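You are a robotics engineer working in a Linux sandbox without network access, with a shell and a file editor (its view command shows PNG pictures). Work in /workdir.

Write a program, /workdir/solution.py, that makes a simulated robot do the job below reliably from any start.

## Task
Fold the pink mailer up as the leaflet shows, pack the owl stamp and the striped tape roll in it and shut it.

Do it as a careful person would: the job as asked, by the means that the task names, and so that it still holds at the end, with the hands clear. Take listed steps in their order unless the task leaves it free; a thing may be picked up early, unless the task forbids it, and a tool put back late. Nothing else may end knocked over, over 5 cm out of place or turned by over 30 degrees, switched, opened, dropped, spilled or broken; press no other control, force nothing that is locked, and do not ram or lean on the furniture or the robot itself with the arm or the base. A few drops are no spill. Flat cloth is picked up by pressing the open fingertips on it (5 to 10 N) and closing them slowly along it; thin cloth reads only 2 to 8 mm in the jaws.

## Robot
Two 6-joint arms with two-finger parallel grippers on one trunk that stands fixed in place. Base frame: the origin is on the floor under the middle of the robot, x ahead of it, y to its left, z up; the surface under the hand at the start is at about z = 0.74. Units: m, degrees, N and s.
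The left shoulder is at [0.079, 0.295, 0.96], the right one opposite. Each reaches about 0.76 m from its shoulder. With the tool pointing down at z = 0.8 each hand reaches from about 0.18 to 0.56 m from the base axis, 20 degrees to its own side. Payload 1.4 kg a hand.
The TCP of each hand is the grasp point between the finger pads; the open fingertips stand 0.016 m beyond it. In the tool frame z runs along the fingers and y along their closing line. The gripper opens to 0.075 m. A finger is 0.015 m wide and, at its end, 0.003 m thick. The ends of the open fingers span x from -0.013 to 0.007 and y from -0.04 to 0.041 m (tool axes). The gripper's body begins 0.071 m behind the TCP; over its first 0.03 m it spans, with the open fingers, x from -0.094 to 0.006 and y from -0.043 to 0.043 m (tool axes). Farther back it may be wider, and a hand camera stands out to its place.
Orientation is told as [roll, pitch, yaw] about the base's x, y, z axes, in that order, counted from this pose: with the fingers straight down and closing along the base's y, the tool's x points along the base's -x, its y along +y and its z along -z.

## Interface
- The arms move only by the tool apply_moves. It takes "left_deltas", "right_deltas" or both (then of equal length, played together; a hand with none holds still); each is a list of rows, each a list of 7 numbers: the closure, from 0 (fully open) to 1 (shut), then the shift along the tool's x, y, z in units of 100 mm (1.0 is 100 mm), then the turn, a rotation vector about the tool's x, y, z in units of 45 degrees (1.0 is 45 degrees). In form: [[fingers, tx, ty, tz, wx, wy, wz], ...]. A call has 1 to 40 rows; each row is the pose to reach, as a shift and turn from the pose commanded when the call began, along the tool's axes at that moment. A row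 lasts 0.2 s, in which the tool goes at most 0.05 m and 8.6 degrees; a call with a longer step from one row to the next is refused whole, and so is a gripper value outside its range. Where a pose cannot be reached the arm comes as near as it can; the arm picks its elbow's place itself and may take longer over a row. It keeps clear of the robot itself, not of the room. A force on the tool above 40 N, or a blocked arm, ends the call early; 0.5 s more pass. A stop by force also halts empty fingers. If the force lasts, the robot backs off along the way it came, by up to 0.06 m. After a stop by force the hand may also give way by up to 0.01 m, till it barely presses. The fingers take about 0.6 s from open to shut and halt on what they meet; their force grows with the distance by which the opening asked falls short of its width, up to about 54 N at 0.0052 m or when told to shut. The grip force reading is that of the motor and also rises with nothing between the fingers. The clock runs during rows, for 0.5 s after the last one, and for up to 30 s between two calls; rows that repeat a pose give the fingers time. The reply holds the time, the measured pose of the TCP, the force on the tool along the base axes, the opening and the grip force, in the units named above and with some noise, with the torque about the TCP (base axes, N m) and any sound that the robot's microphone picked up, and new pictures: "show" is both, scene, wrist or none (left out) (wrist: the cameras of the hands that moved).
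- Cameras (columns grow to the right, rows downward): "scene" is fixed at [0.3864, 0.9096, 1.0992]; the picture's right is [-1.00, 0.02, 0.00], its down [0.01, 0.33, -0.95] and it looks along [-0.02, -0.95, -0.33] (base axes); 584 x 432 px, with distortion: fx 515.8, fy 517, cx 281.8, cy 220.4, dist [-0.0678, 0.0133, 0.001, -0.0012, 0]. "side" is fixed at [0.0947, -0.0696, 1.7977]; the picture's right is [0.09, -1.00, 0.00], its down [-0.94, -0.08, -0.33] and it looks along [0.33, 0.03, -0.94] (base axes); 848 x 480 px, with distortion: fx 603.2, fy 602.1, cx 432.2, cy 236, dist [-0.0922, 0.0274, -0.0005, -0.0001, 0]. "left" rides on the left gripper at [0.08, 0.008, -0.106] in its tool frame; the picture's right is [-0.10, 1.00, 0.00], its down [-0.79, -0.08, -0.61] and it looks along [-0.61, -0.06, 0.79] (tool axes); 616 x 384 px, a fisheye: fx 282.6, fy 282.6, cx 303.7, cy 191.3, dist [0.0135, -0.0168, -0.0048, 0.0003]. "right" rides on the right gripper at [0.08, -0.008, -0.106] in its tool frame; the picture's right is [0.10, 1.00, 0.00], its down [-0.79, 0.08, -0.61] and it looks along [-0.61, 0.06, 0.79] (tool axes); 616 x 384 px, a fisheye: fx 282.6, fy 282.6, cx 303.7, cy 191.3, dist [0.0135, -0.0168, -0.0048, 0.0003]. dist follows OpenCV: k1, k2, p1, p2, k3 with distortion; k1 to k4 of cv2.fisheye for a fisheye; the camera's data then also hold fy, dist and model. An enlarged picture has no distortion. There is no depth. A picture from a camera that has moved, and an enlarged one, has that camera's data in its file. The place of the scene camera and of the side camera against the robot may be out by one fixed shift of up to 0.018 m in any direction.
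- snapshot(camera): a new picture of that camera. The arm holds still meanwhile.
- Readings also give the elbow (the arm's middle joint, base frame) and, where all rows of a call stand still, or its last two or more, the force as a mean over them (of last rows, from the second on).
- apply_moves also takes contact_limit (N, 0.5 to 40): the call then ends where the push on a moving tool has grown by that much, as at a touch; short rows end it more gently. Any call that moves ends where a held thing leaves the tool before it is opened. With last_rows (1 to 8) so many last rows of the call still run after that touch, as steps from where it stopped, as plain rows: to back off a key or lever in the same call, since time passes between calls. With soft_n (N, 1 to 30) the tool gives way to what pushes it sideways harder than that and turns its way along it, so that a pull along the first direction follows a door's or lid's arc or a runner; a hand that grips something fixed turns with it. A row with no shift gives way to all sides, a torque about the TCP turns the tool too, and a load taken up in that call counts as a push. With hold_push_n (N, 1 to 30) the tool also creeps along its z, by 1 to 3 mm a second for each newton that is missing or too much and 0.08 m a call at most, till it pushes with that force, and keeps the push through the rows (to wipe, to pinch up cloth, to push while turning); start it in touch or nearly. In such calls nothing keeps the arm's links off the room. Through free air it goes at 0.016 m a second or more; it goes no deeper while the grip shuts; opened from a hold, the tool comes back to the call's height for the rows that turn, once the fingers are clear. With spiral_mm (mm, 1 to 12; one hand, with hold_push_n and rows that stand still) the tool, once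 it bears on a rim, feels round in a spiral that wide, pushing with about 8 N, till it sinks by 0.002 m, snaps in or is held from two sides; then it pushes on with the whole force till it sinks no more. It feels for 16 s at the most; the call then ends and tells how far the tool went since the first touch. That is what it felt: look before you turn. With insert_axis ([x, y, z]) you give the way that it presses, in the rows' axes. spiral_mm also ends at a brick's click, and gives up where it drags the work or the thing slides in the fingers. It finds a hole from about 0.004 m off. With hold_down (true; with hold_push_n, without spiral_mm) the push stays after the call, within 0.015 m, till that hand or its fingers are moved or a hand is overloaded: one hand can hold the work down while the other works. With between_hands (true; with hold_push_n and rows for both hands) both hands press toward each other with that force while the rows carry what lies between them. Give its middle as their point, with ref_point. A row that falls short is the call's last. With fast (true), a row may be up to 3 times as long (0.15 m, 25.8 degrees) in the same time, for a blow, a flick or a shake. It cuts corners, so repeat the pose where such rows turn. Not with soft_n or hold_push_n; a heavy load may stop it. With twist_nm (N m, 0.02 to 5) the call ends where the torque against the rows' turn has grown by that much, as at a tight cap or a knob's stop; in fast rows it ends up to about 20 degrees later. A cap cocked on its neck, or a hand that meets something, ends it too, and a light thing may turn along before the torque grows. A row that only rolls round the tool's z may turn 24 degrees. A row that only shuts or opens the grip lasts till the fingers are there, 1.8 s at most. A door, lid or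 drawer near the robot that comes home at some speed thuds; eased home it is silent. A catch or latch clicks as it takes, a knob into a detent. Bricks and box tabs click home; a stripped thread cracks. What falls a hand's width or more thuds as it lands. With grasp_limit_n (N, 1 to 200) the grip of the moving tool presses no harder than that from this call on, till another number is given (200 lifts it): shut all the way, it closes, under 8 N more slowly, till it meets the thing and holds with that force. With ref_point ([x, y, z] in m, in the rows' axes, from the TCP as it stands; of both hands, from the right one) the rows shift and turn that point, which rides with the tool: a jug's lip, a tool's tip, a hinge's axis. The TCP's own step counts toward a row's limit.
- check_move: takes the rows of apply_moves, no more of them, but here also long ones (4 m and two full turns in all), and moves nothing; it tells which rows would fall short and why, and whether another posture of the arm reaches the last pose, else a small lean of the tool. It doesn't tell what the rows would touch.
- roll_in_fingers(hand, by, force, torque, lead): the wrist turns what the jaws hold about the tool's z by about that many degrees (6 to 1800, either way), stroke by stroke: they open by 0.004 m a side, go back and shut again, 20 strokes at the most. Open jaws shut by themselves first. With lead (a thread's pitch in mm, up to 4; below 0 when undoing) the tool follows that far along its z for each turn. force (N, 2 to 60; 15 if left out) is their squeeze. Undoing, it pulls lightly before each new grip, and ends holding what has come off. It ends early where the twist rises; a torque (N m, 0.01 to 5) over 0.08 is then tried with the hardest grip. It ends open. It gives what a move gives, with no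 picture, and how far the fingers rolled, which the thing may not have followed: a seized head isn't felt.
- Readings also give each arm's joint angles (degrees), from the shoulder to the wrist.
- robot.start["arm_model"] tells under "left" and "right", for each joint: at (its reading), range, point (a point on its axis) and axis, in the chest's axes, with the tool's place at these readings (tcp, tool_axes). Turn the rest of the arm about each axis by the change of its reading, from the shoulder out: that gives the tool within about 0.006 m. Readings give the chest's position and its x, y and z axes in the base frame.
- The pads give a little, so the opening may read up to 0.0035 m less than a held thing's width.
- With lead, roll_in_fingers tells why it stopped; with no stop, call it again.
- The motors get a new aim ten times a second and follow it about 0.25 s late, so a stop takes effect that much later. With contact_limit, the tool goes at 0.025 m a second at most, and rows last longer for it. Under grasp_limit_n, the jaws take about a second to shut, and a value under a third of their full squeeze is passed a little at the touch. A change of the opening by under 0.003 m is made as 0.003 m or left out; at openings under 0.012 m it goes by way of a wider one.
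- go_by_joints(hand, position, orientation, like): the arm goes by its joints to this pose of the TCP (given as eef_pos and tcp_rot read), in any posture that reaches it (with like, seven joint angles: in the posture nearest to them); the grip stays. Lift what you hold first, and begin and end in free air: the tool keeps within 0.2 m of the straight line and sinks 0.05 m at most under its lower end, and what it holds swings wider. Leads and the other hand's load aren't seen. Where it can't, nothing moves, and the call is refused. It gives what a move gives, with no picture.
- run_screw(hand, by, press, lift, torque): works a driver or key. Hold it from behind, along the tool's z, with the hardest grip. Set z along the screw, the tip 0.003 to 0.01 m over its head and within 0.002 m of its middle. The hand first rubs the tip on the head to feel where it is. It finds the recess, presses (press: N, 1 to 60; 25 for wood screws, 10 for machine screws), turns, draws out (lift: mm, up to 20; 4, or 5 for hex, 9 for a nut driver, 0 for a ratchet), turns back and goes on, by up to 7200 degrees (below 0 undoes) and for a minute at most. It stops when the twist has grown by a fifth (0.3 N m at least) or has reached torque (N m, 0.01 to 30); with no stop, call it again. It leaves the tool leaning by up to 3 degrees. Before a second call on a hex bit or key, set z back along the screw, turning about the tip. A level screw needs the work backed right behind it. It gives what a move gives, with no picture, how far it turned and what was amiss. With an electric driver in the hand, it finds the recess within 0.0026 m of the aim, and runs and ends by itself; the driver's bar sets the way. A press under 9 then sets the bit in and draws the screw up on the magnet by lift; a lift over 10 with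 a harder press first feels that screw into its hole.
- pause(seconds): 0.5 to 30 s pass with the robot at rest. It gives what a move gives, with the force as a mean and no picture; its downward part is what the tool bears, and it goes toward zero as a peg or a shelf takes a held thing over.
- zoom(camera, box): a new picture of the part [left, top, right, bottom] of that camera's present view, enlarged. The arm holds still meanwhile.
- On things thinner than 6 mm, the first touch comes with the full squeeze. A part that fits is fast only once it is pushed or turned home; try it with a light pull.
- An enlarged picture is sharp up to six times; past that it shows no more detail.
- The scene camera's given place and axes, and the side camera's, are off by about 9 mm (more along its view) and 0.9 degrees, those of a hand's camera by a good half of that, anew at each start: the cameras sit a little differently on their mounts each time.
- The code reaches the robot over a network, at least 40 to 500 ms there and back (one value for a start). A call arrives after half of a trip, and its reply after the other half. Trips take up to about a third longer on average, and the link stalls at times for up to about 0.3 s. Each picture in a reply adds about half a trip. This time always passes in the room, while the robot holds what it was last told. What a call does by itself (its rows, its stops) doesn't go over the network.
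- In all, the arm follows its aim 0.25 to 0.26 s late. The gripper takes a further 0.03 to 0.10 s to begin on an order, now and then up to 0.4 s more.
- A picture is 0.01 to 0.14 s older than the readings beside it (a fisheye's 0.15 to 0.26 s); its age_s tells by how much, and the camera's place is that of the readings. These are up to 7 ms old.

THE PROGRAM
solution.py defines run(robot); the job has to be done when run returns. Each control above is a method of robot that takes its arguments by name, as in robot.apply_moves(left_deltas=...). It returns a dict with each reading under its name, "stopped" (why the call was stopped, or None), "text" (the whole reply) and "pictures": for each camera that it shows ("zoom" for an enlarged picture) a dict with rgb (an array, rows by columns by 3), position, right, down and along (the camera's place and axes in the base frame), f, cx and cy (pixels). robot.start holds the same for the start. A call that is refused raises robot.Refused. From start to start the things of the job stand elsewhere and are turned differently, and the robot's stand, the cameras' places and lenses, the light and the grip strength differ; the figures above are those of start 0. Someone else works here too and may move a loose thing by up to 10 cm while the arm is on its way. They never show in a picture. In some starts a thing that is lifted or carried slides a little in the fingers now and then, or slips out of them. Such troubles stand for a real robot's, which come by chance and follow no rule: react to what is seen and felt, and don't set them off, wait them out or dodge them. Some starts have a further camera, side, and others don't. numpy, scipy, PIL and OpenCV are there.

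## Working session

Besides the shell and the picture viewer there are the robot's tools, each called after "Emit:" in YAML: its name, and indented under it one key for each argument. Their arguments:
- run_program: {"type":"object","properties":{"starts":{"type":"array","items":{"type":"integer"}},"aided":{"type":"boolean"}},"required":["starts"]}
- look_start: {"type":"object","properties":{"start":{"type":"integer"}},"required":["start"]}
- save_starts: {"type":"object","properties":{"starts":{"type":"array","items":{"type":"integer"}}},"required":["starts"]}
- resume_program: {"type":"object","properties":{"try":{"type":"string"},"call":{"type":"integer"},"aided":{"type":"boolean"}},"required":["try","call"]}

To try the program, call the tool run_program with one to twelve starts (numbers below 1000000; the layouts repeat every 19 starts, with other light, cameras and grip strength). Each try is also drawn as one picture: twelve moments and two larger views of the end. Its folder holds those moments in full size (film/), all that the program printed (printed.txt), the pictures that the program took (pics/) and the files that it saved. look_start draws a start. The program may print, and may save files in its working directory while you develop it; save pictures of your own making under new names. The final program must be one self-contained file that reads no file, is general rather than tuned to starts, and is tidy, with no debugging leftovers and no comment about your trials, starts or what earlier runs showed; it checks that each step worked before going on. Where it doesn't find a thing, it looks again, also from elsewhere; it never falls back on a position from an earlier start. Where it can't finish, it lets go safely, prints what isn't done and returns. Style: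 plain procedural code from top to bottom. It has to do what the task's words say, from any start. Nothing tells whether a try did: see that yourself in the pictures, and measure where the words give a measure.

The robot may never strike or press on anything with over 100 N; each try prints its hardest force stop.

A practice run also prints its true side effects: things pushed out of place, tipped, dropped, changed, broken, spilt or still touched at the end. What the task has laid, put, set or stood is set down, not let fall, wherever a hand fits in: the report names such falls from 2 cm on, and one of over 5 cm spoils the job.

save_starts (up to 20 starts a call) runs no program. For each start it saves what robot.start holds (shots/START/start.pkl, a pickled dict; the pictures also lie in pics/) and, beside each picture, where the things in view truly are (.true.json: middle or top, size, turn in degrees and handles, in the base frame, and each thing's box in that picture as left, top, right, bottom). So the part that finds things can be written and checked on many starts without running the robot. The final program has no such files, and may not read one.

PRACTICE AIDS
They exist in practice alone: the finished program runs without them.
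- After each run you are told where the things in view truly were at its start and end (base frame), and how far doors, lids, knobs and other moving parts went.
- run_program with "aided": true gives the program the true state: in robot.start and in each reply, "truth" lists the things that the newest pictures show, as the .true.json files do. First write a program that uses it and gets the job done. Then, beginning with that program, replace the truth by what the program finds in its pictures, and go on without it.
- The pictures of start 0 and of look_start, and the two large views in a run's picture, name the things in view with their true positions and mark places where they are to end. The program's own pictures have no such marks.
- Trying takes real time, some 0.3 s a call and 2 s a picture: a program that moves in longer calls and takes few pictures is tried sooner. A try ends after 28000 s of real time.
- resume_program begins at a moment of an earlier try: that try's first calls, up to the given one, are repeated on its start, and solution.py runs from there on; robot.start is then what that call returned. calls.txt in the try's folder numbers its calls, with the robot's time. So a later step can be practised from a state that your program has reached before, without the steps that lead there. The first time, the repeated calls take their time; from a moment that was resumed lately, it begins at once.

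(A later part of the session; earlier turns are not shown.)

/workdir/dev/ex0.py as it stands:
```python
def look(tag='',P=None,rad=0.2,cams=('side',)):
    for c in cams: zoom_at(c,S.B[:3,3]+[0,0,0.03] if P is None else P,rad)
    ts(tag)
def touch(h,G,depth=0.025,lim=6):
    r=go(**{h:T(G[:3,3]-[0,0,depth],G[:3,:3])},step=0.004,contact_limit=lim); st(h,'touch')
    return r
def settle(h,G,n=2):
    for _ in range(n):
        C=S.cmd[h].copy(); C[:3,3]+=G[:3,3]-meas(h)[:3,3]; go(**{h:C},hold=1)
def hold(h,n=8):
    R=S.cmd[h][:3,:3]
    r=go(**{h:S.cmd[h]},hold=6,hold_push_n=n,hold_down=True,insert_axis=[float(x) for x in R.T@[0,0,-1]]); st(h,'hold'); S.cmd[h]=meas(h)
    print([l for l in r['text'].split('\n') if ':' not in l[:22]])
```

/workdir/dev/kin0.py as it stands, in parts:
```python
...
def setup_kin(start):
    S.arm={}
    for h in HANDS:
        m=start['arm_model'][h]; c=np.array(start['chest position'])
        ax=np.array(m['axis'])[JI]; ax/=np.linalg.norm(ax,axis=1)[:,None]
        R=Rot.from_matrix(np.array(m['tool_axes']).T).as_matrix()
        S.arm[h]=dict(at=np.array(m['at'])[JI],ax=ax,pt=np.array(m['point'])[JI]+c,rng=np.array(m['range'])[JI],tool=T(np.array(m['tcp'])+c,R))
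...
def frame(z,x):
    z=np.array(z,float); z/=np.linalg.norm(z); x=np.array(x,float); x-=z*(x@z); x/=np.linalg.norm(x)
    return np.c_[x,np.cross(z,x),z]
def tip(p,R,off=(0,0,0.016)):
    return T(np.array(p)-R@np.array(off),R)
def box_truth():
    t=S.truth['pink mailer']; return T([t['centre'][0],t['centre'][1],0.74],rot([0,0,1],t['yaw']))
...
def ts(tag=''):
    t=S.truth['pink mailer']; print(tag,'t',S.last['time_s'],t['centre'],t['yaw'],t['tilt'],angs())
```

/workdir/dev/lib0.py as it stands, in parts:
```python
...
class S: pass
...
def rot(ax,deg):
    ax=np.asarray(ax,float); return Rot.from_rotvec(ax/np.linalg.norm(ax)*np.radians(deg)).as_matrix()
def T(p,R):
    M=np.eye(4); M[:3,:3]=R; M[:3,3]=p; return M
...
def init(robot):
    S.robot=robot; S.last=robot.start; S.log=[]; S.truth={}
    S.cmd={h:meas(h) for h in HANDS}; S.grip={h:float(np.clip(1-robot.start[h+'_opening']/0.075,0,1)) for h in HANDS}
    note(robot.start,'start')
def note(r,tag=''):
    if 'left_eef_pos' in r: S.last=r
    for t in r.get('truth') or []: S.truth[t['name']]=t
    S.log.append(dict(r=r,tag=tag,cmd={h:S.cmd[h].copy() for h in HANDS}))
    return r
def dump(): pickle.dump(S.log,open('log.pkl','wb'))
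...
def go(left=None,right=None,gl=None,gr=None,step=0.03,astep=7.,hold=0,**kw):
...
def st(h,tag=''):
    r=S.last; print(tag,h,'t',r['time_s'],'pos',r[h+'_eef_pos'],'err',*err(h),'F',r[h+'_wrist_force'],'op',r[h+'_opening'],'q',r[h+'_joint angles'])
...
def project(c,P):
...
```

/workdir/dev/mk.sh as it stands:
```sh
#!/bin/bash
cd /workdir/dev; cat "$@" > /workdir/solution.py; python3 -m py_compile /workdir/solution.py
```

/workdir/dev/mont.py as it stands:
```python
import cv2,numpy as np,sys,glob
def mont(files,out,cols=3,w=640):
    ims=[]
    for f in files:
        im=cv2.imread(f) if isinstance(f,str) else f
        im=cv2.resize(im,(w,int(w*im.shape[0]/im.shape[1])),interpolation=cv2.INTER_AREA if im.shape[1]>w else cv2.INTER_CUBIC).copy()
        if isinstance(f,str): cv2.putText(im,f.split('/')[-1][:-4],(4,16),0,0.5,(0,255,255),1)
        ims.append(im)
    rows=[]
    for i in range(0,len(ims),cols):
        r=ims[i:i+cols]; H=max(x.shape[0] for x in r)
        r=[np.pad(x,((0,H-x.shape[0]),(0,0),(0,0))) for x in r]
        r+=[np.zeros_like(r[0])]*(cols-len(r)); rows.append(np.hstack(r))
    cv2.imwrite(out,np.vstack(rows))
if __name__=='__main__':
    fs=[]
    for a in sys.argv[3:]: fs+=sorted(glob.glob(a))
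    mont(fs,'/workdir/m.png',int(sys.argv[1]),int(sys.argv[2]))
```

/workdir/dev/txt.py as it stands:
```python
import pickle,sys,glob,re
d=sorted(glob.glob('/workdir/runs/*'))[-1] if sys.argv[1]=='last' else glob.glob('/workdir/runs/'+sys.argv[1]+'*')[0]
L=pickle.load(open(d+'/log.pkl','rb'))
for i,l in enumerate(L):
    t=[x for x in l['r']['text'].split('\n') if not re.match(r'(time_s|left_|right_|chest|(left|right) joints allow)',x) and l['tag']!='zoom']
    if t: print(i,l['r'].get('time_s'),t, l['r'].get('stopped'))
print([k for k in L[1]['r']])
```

Emit:
run_program:
  starts: [6]
  aided: true

```text
start 6: the program ran to its end; ended at 36 s after 20 calls; force stops 0; side effects: mailer is still touched; picture: runs/005_start6/film.png
truly, at the start (base frame, m): pink mailer middle [0.419, 0.116, 0.741], turned -105.0 degrees; owl stamp middle [0.41, -0.171, 0.753], turned 165.0 degrees; pink mailer inside top [0.423, 0.115, 0.743], turned -105.0 degrees; striped tape roll middle [0.383, -0.249, 0.753], turned -20.0 degrees; order tray middle [0.397, -0.209, 0.744], turned 160.0 degrees; pink mailer right inner wall middle [0.371, -0.067, 0.741], turned to -0.0 degrees (shut 90.0, open 0.0); pink mailer right wall top middle [0.38, -0.034, 0.741], turned to -0.0 degrees (shut 90.0, open 0.0); pink mailer front wall middle [0.339, 0.137, 0.741], turned to 0.0 degrees (shut 90.0, open 0.0); pink mailer right outer wall middle [0.388, 0.0, 0.741], turned to -0.0 degrees (shut 90.0, open 0.0); pink mailer right front ear middle [0.313, 0.032, 0.741], turned to -0.0 degrees (shut 90.0, open 0.0); pink mailer left front ear middle [0.367, 0.24, 0.741], turned to -0.0 degrees (shut 90.0, open 0.0); pink mailer right back ear middle [0.471,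 -0.009, 0.741], turned to 0.0 degrees (shut 90.0, open 0.0); pink mailer left outer wall middle [0.449, 0.232, 0.741], turned to -0.0 degrees (shut 90.0, open 0.0); pink mailer right lid wing middle [0.552, -0.023, 0.741], turned to 0.0 degrees (shut 90.0, open 0.0); pink mailer left wall top middle [0.458, 0.266, 0.741], turned to -0.0 degrees (shut 90.0, open 0.0); pink mailer back wall middle [0.499, 0.095, 0.741], turned to -0.0 degrees (shut 90.0, open 0.0)
truly, at the end (base frame, m): pink mailer middle [0.425, 0.125, 0.741], turned -105.0 degrees; owl stamp middle [0.41, -0.171, 0.753], turned 165.0 degrees; pink mailer inside top [0.428, 0.124, 0.743], turned -105.0 degrees; striped tape roll middle [0.383, -0.249, 0.753], turned -20.0 degrees; pink mailer right outer wall middle [0.394, 0.009, 0.741], turned to 0.0 degrees (shut 90.0, open 0.0); pink mailer right wall top middle [0.386, -0.025, 0.742], turned to -0.0 degrees (shut 90.0, open 0.0); pink mailer right back ear middle [0.476, 0.0, 0.742], turned to 0.0 degrees (shut 90.0, open 0.0); pink mailer right front ear middle [0.319, 0.042, 0.742], turned to 0.0 degrees (shut 90.0, open 0.0); pink mailer front wall middle [0.345, 0.146, 0.742], turned to 0.1 degrees (shut 90.0, open 0.0); pink mailer back wall middle [0.505, 0.104, 0.741], turned to 0.0 degrees (shut 90.0, open 0.0); pink mailer right inner wall middle [0.377, -0.058, 0.742], turned to -0.0 degrees (shut 90.0, open 0.0); pink mailer left front ear middle [0.373, 0.25, 0.742], turned to -0.0 degrees (shut 90.0, open 0.0); pink mailer right lid wing middle [0.558, -0.013, 0.742], turned to 0.0 degrees (shut 90.0, open 0.0); pink mailer left outer wall middle [0.455, 0.241, 0.742], turned to 0.0 degrees (shut 90.0, open 0.0); pink mailer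 lid middle [0.584, 0.084, 0.742], turned to -0.0 degrees (shut 90.0, open 0.0); pink mailer left wall top middle [0.464, 0.275, 0.742], turned to -0.0 degrees (shut 90.0, open 0.0)
truly, parts that move: pink mailer right inner wall turns from 90 (shut) to 0 (open) degrees: -0 at the start, -0 to -0 on the way, -0 at the end; pink mailer right wall top turns from 90 (shut) to 0 (open) degrees: -0 at the start, -0 to -0 on the way, -0 at the end; pink mailer front wall turns from 90 (shut) to 0 (open) degrees: 0 at the start, 0 to 0.1 on the way, 0.1 at the end; pink mailer right outer wall turns from 90 (shut) to 0 (open) degrees: -0 at the start, -0 to -0 on the way, 0 at the end; pink mailer right front ear turns from 90 (shut) to 0 (open) degrees: -0 at the start, -0 to -0 on the way, 0 at the end; pink mailer left front ear turns from 90 (shut) to 0 (open) degrees: -0 at the start, -0 to -0 on the way, -0 at the end; pink mailer right back ear turns from 90 (shut) to 0 (open) degrees: 0 at the start, 0 to 0 on the way, 0 at the end; pink mailer left outer wall turns from 90 (shut) to 0 (open) degrees: -0 at the start, -0 to -0 on the way, 0 at the end
 left t 5.7 pos [0.2985, 0.2002, 0.7768] err [0.4 0.  2.2] [ 0.2 -0.2  0.2] F [-1.2, -0.5, 1.4] op 0.0 q [38.0, 8.8, 0.0, 157.8, -9.2, 99.6, -68.8]
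 right t 5.7 pos [0.4039, 0.0504, 0.7761] err [2.6 0.3 2.4] [-0.  -0.2  0. ] F [0.7, 0.0, 1.0] op 0.0 q [35.2, 47.2, 0.0, 94.0, 13.9, 70.9, 54.4]
   MSG ["stopped in row 5 (right hand): the force on the tool changed by as much as was asked; the commanded pose now lies on the row's line, as far along as the tool got"]
touch right t 7.4 pos [0.4031, 0.0503, 0.7634] err [1.8 0.2 0.2] [-0.  -0.3  0. ] F [1.8, -0.2, -0.6] op 0.0 q [35.2, 48.8, 0.0, 94.6, 11.7, 70.9, 54.4]
same right t 8.8 pos [0.4011, 0.0493, 0.7619] err [-0.2 -0.8 -1.3] [-0.2 -0.1  0.1] F [1.4, 1.0, -0.4] op 0.0 q [35.3, 48.8, 0.0, 94.9, 11.7, 70.9, 54.4]
hold right t 11.0 pos [0.4045, 0.0532, 0.7537] err [ 3.2  3.1 -9.5] [ 0.9 -1.   0.2] F [-1.2, -0.8, 3.9] op 0.0 q [35.3, 50.3, 0.0, 94.9, 8.7, 70.6, 54.4]
['right_still pressing with: 8', "right joints allow a turn about the tool's z of: [60.0, -180.0]"]
held t 11.0 [0.422, 0.12, 0.741] -105.0 0 {}
   MSG ["stopped in row 4 (left hand): the force on the tool changed by as much as was asked; the commanded pose now lies on the row's line, as far along as the tool got"]
touch left t 13.3 pos [0.298, 0.1995, 0.7698] err [-0.1 -0.7 -0.1] [ 0.3 -0.1  0.1] F [0.7, -0.3, -1.6] op 0.0 q [38.2, 11.1, 0.0, 158.1, -11.7, 99.6, -68.7]
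same left t 14.7 pos [0.298, 0.1995, 0.7698] err [-0.1 -0.7 -0.1] [ 0.3 -0.1  0.1] F [-0.1, 0.5, -1.2] op 0.0 q [38.2, 11.1, 0.0, 158.1, -11.7, 99.6, -68.7]
z0 0.015217747466482691
down t 14.7 [0.424, 0.125, 0.741] -105.0 0 {}
edge left t 17.4 pos [0.3197, 0.1952, 0.7706] err [-0.6  1.   0.8] [ 0.3 -0.6  0.4] F [-1.4, -0.2, 0.4] op 0.0 q [35.9, 14.0, 0.0, 153.7, -10.8, 99.0, -70.7]
edge t 17.4 [0.424, 0.125, 0.741] -105.0 0 {}
arc20 left t 20.1 pos [0.3232, 0.1944, 0.7878] err [-0.8  1.2 -1.5] [ 0.6 -0.2  0.3] F [0.9, 0.1, -1.3] op 0.0 q [35.5, 9.7, 0.0, 151.7, -4.1, 98.9, -71.1]
arc t 20.1 [0.424, 0.125, 0.741] -105.0 0 {}
arc45 left t 22.8 pos [0.3353, 0.1907, 0.8089] err [-1.5  0.9 -1.2] [ 0.6 -0.1  0.3] F [0.2, 0.0, -1.5] op 0.0 q [34.5, 6.6, 0.0, 147.5, 3.1, 98.5, -72.0]
arc t 22.8 [0.424, 0.125, 0.741] -105.0 0 {}
released t 24.8 [0.424, 0.125, 0.741] -105.0 0 {}
later t 35.9 [0.425, 0.125, 0.741] -105.0 0 {}
```

```bash
cd /workdir; ls runs/005_start6/pics/*.png | tr '\n' ' ' | sed 's/runs\/005_start6\/pics\///g'; python3 dev/mont.py 3 600 'runs/005_start6/pics/00[1-9]*.png' 'runs/005_start6/pics/01[0-2]*.png'
```

```text
000_left.png 000_right.png 000_scene.png 000_side.png 008_zoom.png 009_zoom.png 011_left.png 012_zoom.png 013_left.png 015_zoom.png 017_zoom.png 020_zoom.png 022_zoom.png 025_zoom.png 
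```

View /workdir/m.png

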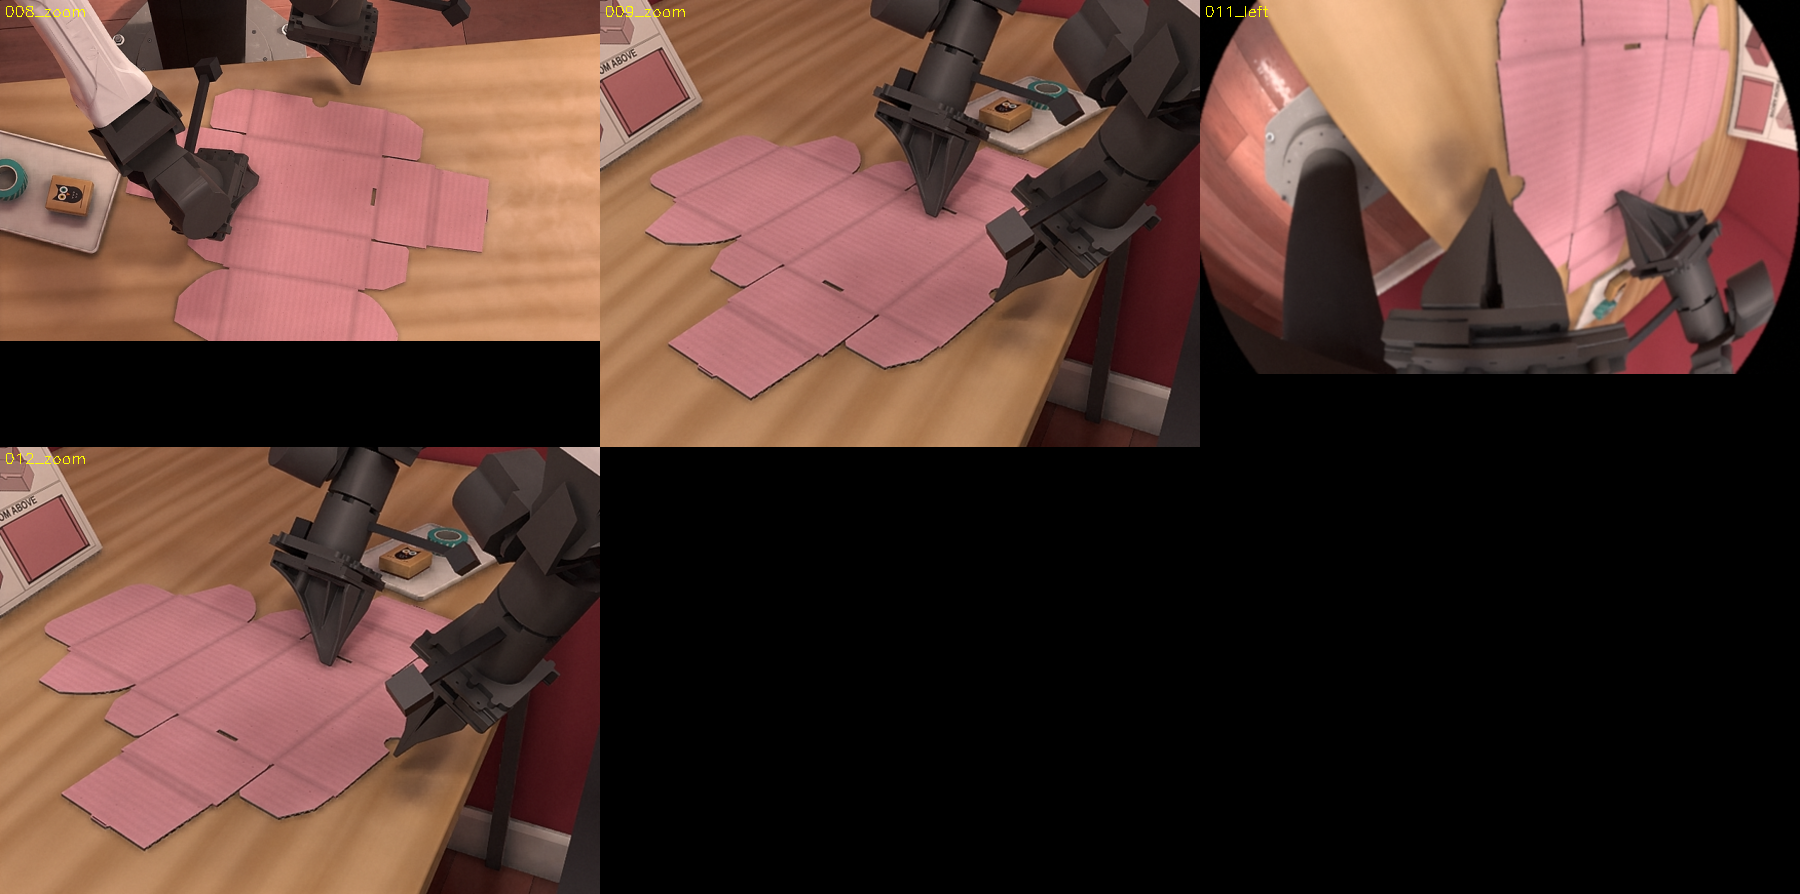

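```bash
cd /workdir/dev; cat > e3.py <<'E'
def run(robot):
    init(robot); setup_kin(robot.start); B=S.B=box_truth()
    Rr=frame((-.35,0,-1),(0,-1,0)); Rl=frame((0,.45,-1),(-1,0,0))
    go(left=B@tip((-.05,-.135,.08),Rl),right=B@tip((.07,0.01,.08),Rr),gl=1,gr=1)
    go(left=B@tip((-.05,-.135,.02),Rl),right=B@tip((.07,0.01,.02),Rr),hold=2,show='wrist'); st('left'); st('right')
    for z in (0.010,0.005,0.0,-0.005,-0.010,-0.015):
        go(right=B@tip((.07,0.01,z),Rr),step=0.004,hold=3,show='wrist'); st('right',f'z{z}'); print(S.last['right_mean force']); ts()
    B=S.B=box_truth()
    for z in (0.010,0.005,0.0,-0.005):
        go(left=B@tip((-.05,-.135,z),Rl),step=0.004,hold=3,show='wrist'); st('left',f'z{z}'); print(S.last['left_mean force'])
    z0=-0.005
    look('down',cams=('scene',))
    go(left=B@tip((-.05,-.105,z0),Rl),step=0.004,hold=1,show='wrist'); st('left','edge')
    look('edge',cams=('scene',))
    def arc(a0,a1,r): return [B@tip((-.05,-.0516-r*np.cos(np.radians(a)),z0+r*np.sin(np.radians(a))),Rl) for a in np.linspace(a0,a1,int(abs(a1-a0)/4)+1)]
    for a in (20,45):
        go(left=arc(0 if a==20 else 20,a,0.053),hold=1,show='wrist'); st('left',f'arc{a}')
        look('arc',cams=('scene',))
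    go(left=arc(45,45,0.085),step=0.01,hold=1); look('released',cams=('scene',))
    note(robot.pause(seconds=10)); look('later',cams=('scene',))
    dump()
E
./mk.sh lib0.py kin0.py ex0.py e3.py
cat > pr.sh <<'E'
#!/bin/bash
d=$(ls -d /workdir/runs/* | tail -1); echo $d; cat $d/printed.txt | cut -c1-${1:-230}
E
chmod +x pr.sh
```

```text
(no output)
```

Emit:
run_program:
  starts: [6]
  aided: true

```text
start 6: the program ran to its end; ended at 48 s after 23 calls; force stops 0; side effects: mailer is still touched; picture: runs/006_start6/film.png
truly, at the start (base frame, m): pink mailer middle [0.419, 0.116, 0.741], turned -105.0 degrees; owl stamp middle [0.41, -0.171, 0.753], turned 165.0 degrees; pink mailer inside top [0.423, 0.115, 0.743], turned -105.0 degrees; striped tape roll middle [0.383, -0.249, 0.753], turned -20.0 degrees; order tray middle [0.397, -0.209, 0.744], turned 160.0 degrees; pink mailer right inner wall middle [0.371, -0.067, 0.741], turned to -0.0 degrees (shut 90.0, open 0.0); pink mailer right wall top middle [0.38, -0.034, 0.741], turned to -0.0 degrees (shut 90.0, open 0.0); pink mailer front wall middle [0.339, 0.137, 0.741], turned to 0.0 degrees (shut 90.0, open 0.0); pink mailer right outer wall middle [0.388, 0.0, 0.741], turned to -0.0 degrees (shut 90.0, open 0.0); pink mailer right front ear middle [0.313, 0.032, 0.741], turned to -0.0 degrees (shut 90.0, open 0.0); pink mailer left front ear middle [0.367, 0.24, 0.741], turned to -0.0 degrees (shut 90.0, open 0.0); pink mailer right back ear middle [0.471, -0.009, 0.741], turned to 0.0 degrees (shut 90.0, open 0.0); pink mailer left outer wall middle [0.449, 0.232, 0.741], turned to -0.0 degrees (shut 90.0, open 0.0); pink mailer right lid wing middle [0.552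, -0.023, 0.741], turned to 0.0 degrees (shut 90.0, open 0.0); pink mailer left wall top middle [0.458, 0.266, 0.741], turned to -0.0 degrees (shut 90.0, open 0.0); pink mailer back wall middle [0.499, 0.095, 0.741], turned to -0.0 degrees (shut 90.0, open 0.0)
truly, at the end (base frame, m): pink mailer middle [0.423, 0.117, 0.741], turned -106.0 degrees; owl stamp middle [0.41, -0.171, 0.753], turned 165.0 degrees; pink mailer inside top [0.427, 0.116, 0.743], turned -106.0 degrees; striped tape roll middle [0.383, -0.249, 0.753], turned -20.0 degrees; pink mailer right outer wall middle [0.39, 0.002, 0.741], turned to 0.0 degrees (shut 90.0, open 0.0); pink mailer right back ear middle [0.472, -0.009, 0.742], turned to 0.0 degrees (shut 90.0, open 0.0); pink mailer right wall top middle [0.381, -0.032, 0.742], turned to -0.0 degrees (shut 90.0, open 0.0); pink mailer front wall middle [0.344, 0.14, 0.742], turned to 0.0 degrees (shut 90.0, open 0.0); pink mailer right front ear middle [0.315, 0.036, 0.742], turned to 0.0 degrees (shut 90.0, open 0.0); pink mailer back wall middle [0.503, 0.094, 0.741], turned to 0.0 degrees (shut 90.0, open 0.0); pink mailer left front ear middle [0.374, 0.243, 0.742], turned to 0.0 degrees (shut 90.0, open 0.0); pink mailer right inner wall middle [0.372, -0.064, 0.742], turned to -0.0 degrees (shut 90.0, open 0.0); pink mailer right lid wing middle [0.554, -0.024, 0.742], turned to 0.0 degrees (shut 90.0, open 0.0); pink mailer left outer wall middle [0.456, 0.233, 0.742], turned to 0.0 degrees (shut 90.0, open 0.0); pink mailer lid middle [0.581, 0.072, 0.742], turned to -0.0 degrees (shut 90.0, open 0.0); pink mailer left wall top middle [0.466, 0.266, 0.742], turned to 0.0 degrees (shut 90.0, open 0.0)
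truly, parts that move: pink mailer right inner wall turns from 90 (shut) to 0 (open) degrees: -0 at the start, -0 to -0 on the way, -0 at the end; pink mailer right wall top turns from 90 (shut) to 0 (open) degrees: -0 at the start, -0 to -0 on the way, -0 at the end; pink mailer front wall turns from 90 (shut) to 0 (open) degrees: 0 at the start, 0 to 0 on the way, 0 at the end; pink mailer right outer wall turns from 90 (shut) to 0 (open) degrees: -0 at the start, -0 to -0 on the way, 0 at the end; pink mailer right front ear turns from 90 (shut) to 0 (open) degrees: -0 at the start, -0 to -0 on the way, 0 at the end; pink mailer left front ear turns from 90 (shut) to 0 (open) degrees: -0 at the start, -0 to -0 on the way, 0 at the end; pink mailer right back ear turns from 90 (shut) to 0 (open) degrees: 0 at the start, 0 to 0 on the way, 0 at the end; pink mailer left outer wall turns from 90 (shut) to 0 (open) degrees: -0 at the start, -0 to -0 on the way, 0 at the end
3, 0.0404, 0.7637] err [ 1.1 -0.3  3.6] [-0.4 -0.2  0.1] F [-0.6, -1.0, 0.6] op 0.0 q [36.2, 53.0, 0.0, 80.7, 31.0, 78.4, 52.6]
[-1.92, -1.55, 1.64]
 t 9.6 [0.419, 0.116, 0.741] -105.0 0 {}
z0.0 right t 11.5 pos [0.4108, 0.041, 0.7593] err [1.6 0.3 4.2] [-0.2 -0.4  0.1] F [-0.2, -0.1, 1.1] op 0.0 q [36.2, 53.6, 0.0, 80.9, 30.1, 78.4, 52.6]
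[0.73, 0.3, 1.52]
 t 11.5 [0.419, 0.116, 0.741] -105.0 0 {}
z-0.005 right t 13.4 pos [0.4107, 0.0408, 0.7568] err [1.5 0.1 6.7] [-0.3 -0.2  0.1] F [-1.4, 0.3, 2.4] op 0.0 q [36.2, 53.9, 0.0, 80.9, 29.9, 78.4, 52.6]
[-1.08, -0.68, 2.76]
 t 13.4 [0.419, 0.116, 0.741] -105.0 0 {}
z-0.01 right t 15.3 pos [0.4106, 0.0409, 0.7565] err [ 1.4  0.2 11.4] [-0.2 -0.3  0.1] F [-1.7, -1.7, 4.1] op 0.0 q [36.2, 53.9, 0.0, 80.9, 29.8, 78.3, 52.7]
[-1.32, -0.95, 4.27]
 t 15.3 [0.419, 0.116, 0.741] -105.0 0 {}
z-0.015 right t 17.2 pos [0.411, 0.0415, 0.7562] err [ 1.8  0.8 16.1] [ 0.2 -0.2  0.1] F [-1.9, -1.9, 3.8] op 0.0 q [36.1, 54.1, 0.0, 80.9, 29.5, 77.9, 52.7]
[-2.46, -1.96, 6.47]
 t 17.2 [0.419, 0.116, 0.741] -105.0 0 {}
z0.01 left t 19.3 pos [0.2962, 0.2013, 0.7663] err [1.  0.4 1.7] [ 0.1 -0.1  0.2] F [-0.6, 0.1, 1.1] op 0.0 q [38.0, 12.0, 0.0, 158.9, -13.3, 99.4, -68.7]
[-0.61, -0.28, 3.52]
z0.005 left t 21.2 pos [0.2956, 0.2015, 0.7611] err [0.4 0.6 1.5] [0.1 0.  0.1] F [0.1, 0.4, 1.1] op 0.0 q [38.1, 13.7, 0.0, 159.1, -15.2, 99.4, -68.8]
[-0.76, 0.05, 2.94]
z0.0 left t 23.1 pos [0.2958, 0.201, 0.7563] err [0.6 0.1 1.7] [0.1 0.  0.1] F [-0.3, -0.5, 1.1] op 0.0 q [38.1, 15.4, 0.0, 159.2, -17.0, 99.4, -68.8]
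[-0.19, -0.44, 2.44]
z-0.005 left t 25.0 pos [0.2957, 0.201, 0.7506] err [0.5 0.1 1. ] [0.1 0.  0. ] F [0.1, 0.2, 1.3] op 0.0 q [38.1, 17.5, 0.0, 159.3, -19.3, 99.4, -68.8]
[0.21, -0.32, 2.89]
down t 25.0 [0.419, 0.117, 0.741] -105.0 0 {}
edge left t 28.1 pos [0.3187, 0.1969, 0.7508] err [-5.5  3.7  1.2] [0.9 0.4 0.2] F [-3.2, -3.0, 2.4] op 0.0 q [35.6, 20.0, 0.0, 153.7, -15.7, 98.8, -71.1]
edge t 28.1 [0.423, 0.117, 0.742] -106.0 0 {}
arc20 left t 30.8 pos [0.3266, 0.1936, 0.7668] err [-1.1  1.4 -0.9] [0.3 0.  0.2] F [-0.2, -0.2, -2.6] op 0.0 q [34.9, 16.1, 0.0, 151.9, -10.7, 98.3, -71.6]
arc t 30.8 [0.423, 0.117, 0.741] -106.0 0 {}
arc45 left t 33.7 pos [0.3386, 0.1903, 0.7854] err [-1.   1.2 -1.7] [0.2 0.1 0.2] F [-0.7, 0.5, -0.7] op 0.0 q [33.9, 12.7, 0.0, 148.5, -4.0, 97.8, -72.5]
arc t 33.7 [0.423, 0.117, 0.741] -106.0 0 {}
released t 36.0 [0.423, 0.117, 0.741] -106.0 0 {}
later t 47.1 [0.423, 0.117, 0.741] -106.0 0 {}
```

```bash
cd /workdir; dev/pr.sh | head -24; python3 dev/mont.py 3 600 'runs/006_start6/pics/*zoom.png'
```

```text
/workdir/runs/006_start6
 left t 5.5 pos [0.2957, 0.2018, 0.777] err [0.5 0.9 2.4] [ 0.1 -0.1  0.2] F [-1.8, -0.6, 1.6] op 0.0 q [38.0, 8.1, 0.0, 158.5, -9.1, 99.5, -68.7]
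 right t 5.5 pos [0.4111, 0.0408, 0.7778] err [1.9 0.1 2.7] [-0.3 -0.2  0.1] F [0.2, -0.4, 1.1] op 0.0 q [36.2, 51.5, 0.0, 80.0, 33.2, 78.4, 52.6]
z0.01 right t 7.7 pos [0.4108, 0.0404, 0.7684] err [ 1.6 -0.3  3.3] [-0.4 -0.2  0.1] F [-0.5, 0.0, 0.8] op 0.0 q [36.2, 52.5, 0.0, 80.4, 31.8, 78.4, 52.6]
[-0.18, -0.26, 1.77]
 t 7.7 [0.419, 0.116, 0.741] -105.0 0 {}
z0.005 right t 9.6 pos [0.4103, 0.0404, 0.7637] err [ 1.1 -0.3  3.6] [-0.4 -0.2  0.1] F [-0.6, -1.0, 0.6] op 0.0 q [36.2, 53.0, 0.0, 80.7, 31.0, 78.4, 52.6]
[-1.92, -1.55, 1.64]
 t 9.6 [0.419, 0.116, 0.741] -105.0 0 {}
z0.0 right t 11.5 pos [0.4108, 0.041, 0.7593] err [1.6 0.3 4.2] [-0.2 -0.4  0.1] F [-0.2, -0.1, 1.1] op 0.0 q [36.2, 53.6, 0.0, 80.9, 30.1, 78.4, 52.6]
[0.73, 0.3, 1.52]
 t 11.5 [0.419, 0.116, 0.741] -105.0 0 {}
z-0.005 right t 13.4 pos [0.4107, 0.0408, 0.7568] err [1.5 0.1 6.7] [-0.3 -0.2  0.1] F [-1.4, 0.3, 2.4] op 0.0 q [36.2, 53.9, 0.0, 80.9, 29.9, 78.4, 52.6]
[-1.08, -0.68, 2.76]
 t 13.4 [0.419, 0.116, 0.741] -105.0 0 {}
z-0.01 right t 15.3 pos [0.4106, 0.0409, 0.7565] err [ 1.4  0.2 11.4] [-0.2 -0.3  0.1] F [-1.7, -1.7, 4.1] op 0.0 q [36.2, 53.9, 0.0, 80.9, 29.8, 78.3, 52.7]
[-1.32, -0.95, 4.27]
 t 15.3 [0.419, 0.116, 0.741] -105.0 0 {}
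z-0.015 right t 17.2 pos [0.411, 0.0415, 0.7562] err [ 1.8  0.8 16.1] [ 0.2 -0.2  0.1] F [-1.9, -1.9, 3.8] op 0.0 q [36.1, 54.1, 0.0, 80.9, 29.5, 77.9, 52.7]
[-2.46, -1.96, 6.47]
 t 17.2 [0.419, 0.116, 0.741] -105.0 0 {}
z0.01 left t 19.3 pos [0.2962, 0.2013, 0.7663] err [1.  0.4 1.7] [ 0.1 -0.1  0.2] F [-0.6, 0.1, 1.1] op 0.0 q [38.0, 12.0, 0.0, 158.9, -13.3, 99.4, -68.7]
[-0.61, -0.28, 3.52]
z0.005 left t 21.2 pos [0.2956, 0.2015, 0.7611] err [0.4 0.6 1.5] [0.1 0.  0.1] F [0.1, 0.4, 1.1] op 0.0 q [38.1, 13.7, 0.0, 159.1, -15.2, 99.4, -68.8]
```

View /workdir/m.png

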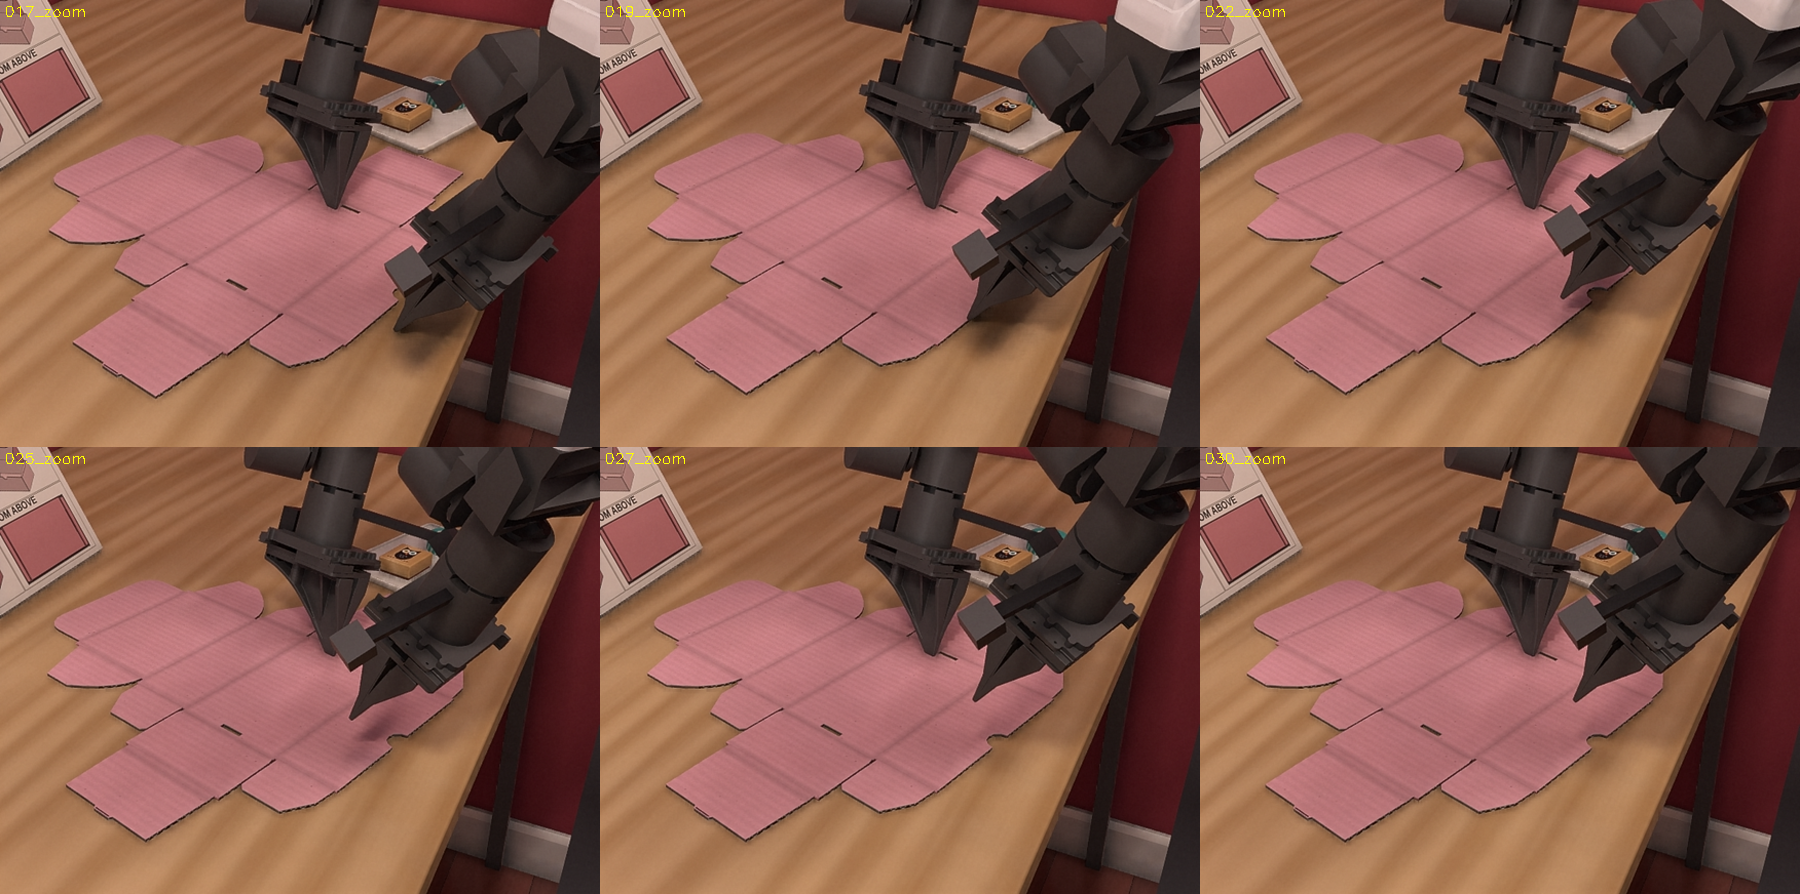

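```bash
cd /workdir/dev
cat > t4.py <<'E'
exec(open('lib0.py').read())
import json,glob
rows=[]
for s in range(19):
    d=pickle.load(open(f'../shots/{s}/start.pkl','rb'))
    t=[t for f in glob.glob(f'../shots/{s}/pics/*.true.json') for t in json.load(open(f))['things'] if t['name']=='pink mailer'][0]
    B=T(t['centre'],rot([0,0,1],t['yaw']))
    g=np.array([[u,v,0,1] for u in np.arange(-.06,.061,.01) for v in np.arange(-.08,.2,.01)])@B.T
    w=np.array([[u,v,0,1] for u in np.r_[-.26:-.17:.01,.17:.26:.01] for v in np.arange(.10,.2,.01)])@B.T
    o=[]
    for c in ('scene','side','left'):
        p=d['pictures'][c]; H,W=p['rgb'].shape[:2]
        for pts in (g,w):
            q=project(p,pts[:,:3]).round().astype(int); q=q[(q[:,0]>0)&(q[:,0]<W)&(q[:,1]>0)&(q[:,1]<H)]
            v=p['rgb'][q[:,1],q[:,0]].astype(float)+1; v=v[(v[:,0]>90)&(v[:,0]>v[:,1]*1.1)]
            m=np.median(v,0) if len(v) else np.ones(3)
            o.append('%3d %5.2f %5.2f'%(m[0],np.log(m[0]/m[1]),np.log(m[2]/m[1])))
        o.append('|')
    print('%2d'%s,'  '.join(o))
E
python3 t4.py
```

```text
 0 225  0.43  0.00  199  0.32 -0.38  |  192  0.41  0.01  156  0.31 -0.33  |  247  0.42  0.02  234  0.29 -0.30  |
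 1 207  0.41  0.04  164  0.33 -0.33  |  202  0.39  0.06  167  0.28 -0.31  |  225  0.37  0.08  180  0.28 -0.30  |
 2 243  0.38  0.02  221  0.29 -0.32  |  231  0.35  0.07  197  0.26 -0.17  |  189  0.38  0.05  173  0.27 -0.32  |
 3 256  0.34 -0.01  223  0.34 -0.35  |  239  0.36 -0.04  197  0.34 -0.38  |  256  0.30  0.01  243  0.30 -0.34  |
 4 217  0.37  0.06  183  0.28 -0.36  |  220  0.40  0.02  209  0.27 -0.31  |  218  0.39  0.04  190  0.29 -0.36  |
 5 237  0.41  0.02  210  0.32 -0.36  |  218  0.41  0.03  196  0.28 -0.27  |  215  0.33  0.08  193  0.22 -0.25  |
 6 203  0.45  0.03  169  0.34 -0.37  |  217  0.47  0.01  184  0.35 -0.33  |  256  0.36  0.04  217  0.31 -0.32  |
 7 256  0.41  0.02  230  0.34 -0.32  |  233  0.36  0.05  208  0.27 -0.28  |  256  0.31  0.02  251  0.32 -0.30  |
 8 256  0.39  0.03  231  0.33 -0.35  |  228  0.39  0.04  213  0.27 -0.26  |  219  0.22  0.07  210  0.21 -0.25  |
 9 224  0.37  0.01  187  0.28 -0.38  |  239  0.33 -0.01  213  0.25 -0.37  |  255  0.19 -0.02  254  0.25 -0.44  |
10 201  0.42  0.09  154  0.36 -0.29  |  233  0.39  0.10  182  0.32 -0.27  |  216  0.38  0.11  171  0.31 -0.25  |
11 192  0.35  0.13  156  0.25 -0.26  |  199  0.38  0.09  143  0.27 -0.25  |  196  0.37  0.10  149  0.29 -0.26  |
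12 235  0.44 -0.03  191  0.35 -0.44  |  225  0.41  0.03  200  0.27 -0.31  |  245  0.33  0.03  194  0.26 -0.32  |
13 230  0.38 -0.02  211  0.33 -0.36  |  229  0.36  0.02  206  0.28 -0.31  |  237  0.37  0.03  215  0.31 -0.34  |
14 230  0.36 -0.04  170  0.36 -0.43  |  240  0.32 -0.04  190  0.35 -0.35  |  256  0.22 -0.03  177  0.37 -0.34  |
15 244  0.42  0.03  216  0.32 -0.33  |  216  0.52  0.01  195  0.40 -0.35  |  235  0.44  0.05  216  0.33 -0.34  |
16 213  0.38  0.03  191  0.27 -0.34  |  246  0.43 -0.03  194  0.31 -0.36  |  208  0.43 -0.01  176  0.33 -0.39  |
17 227  0.39  0.06  203  0.30 -0.31  |  190  0.38  0.06  165  0.26 -0.29  |  202  0.35  0.11  184  0.23 -0.27  |
18 215  0.47 -0.01  191  0.35 -0.39  |  229  0.43 -0.02  208  0.30 -0.36  |  256  0.30 -0.01  244  0.29 -0.39  |
```

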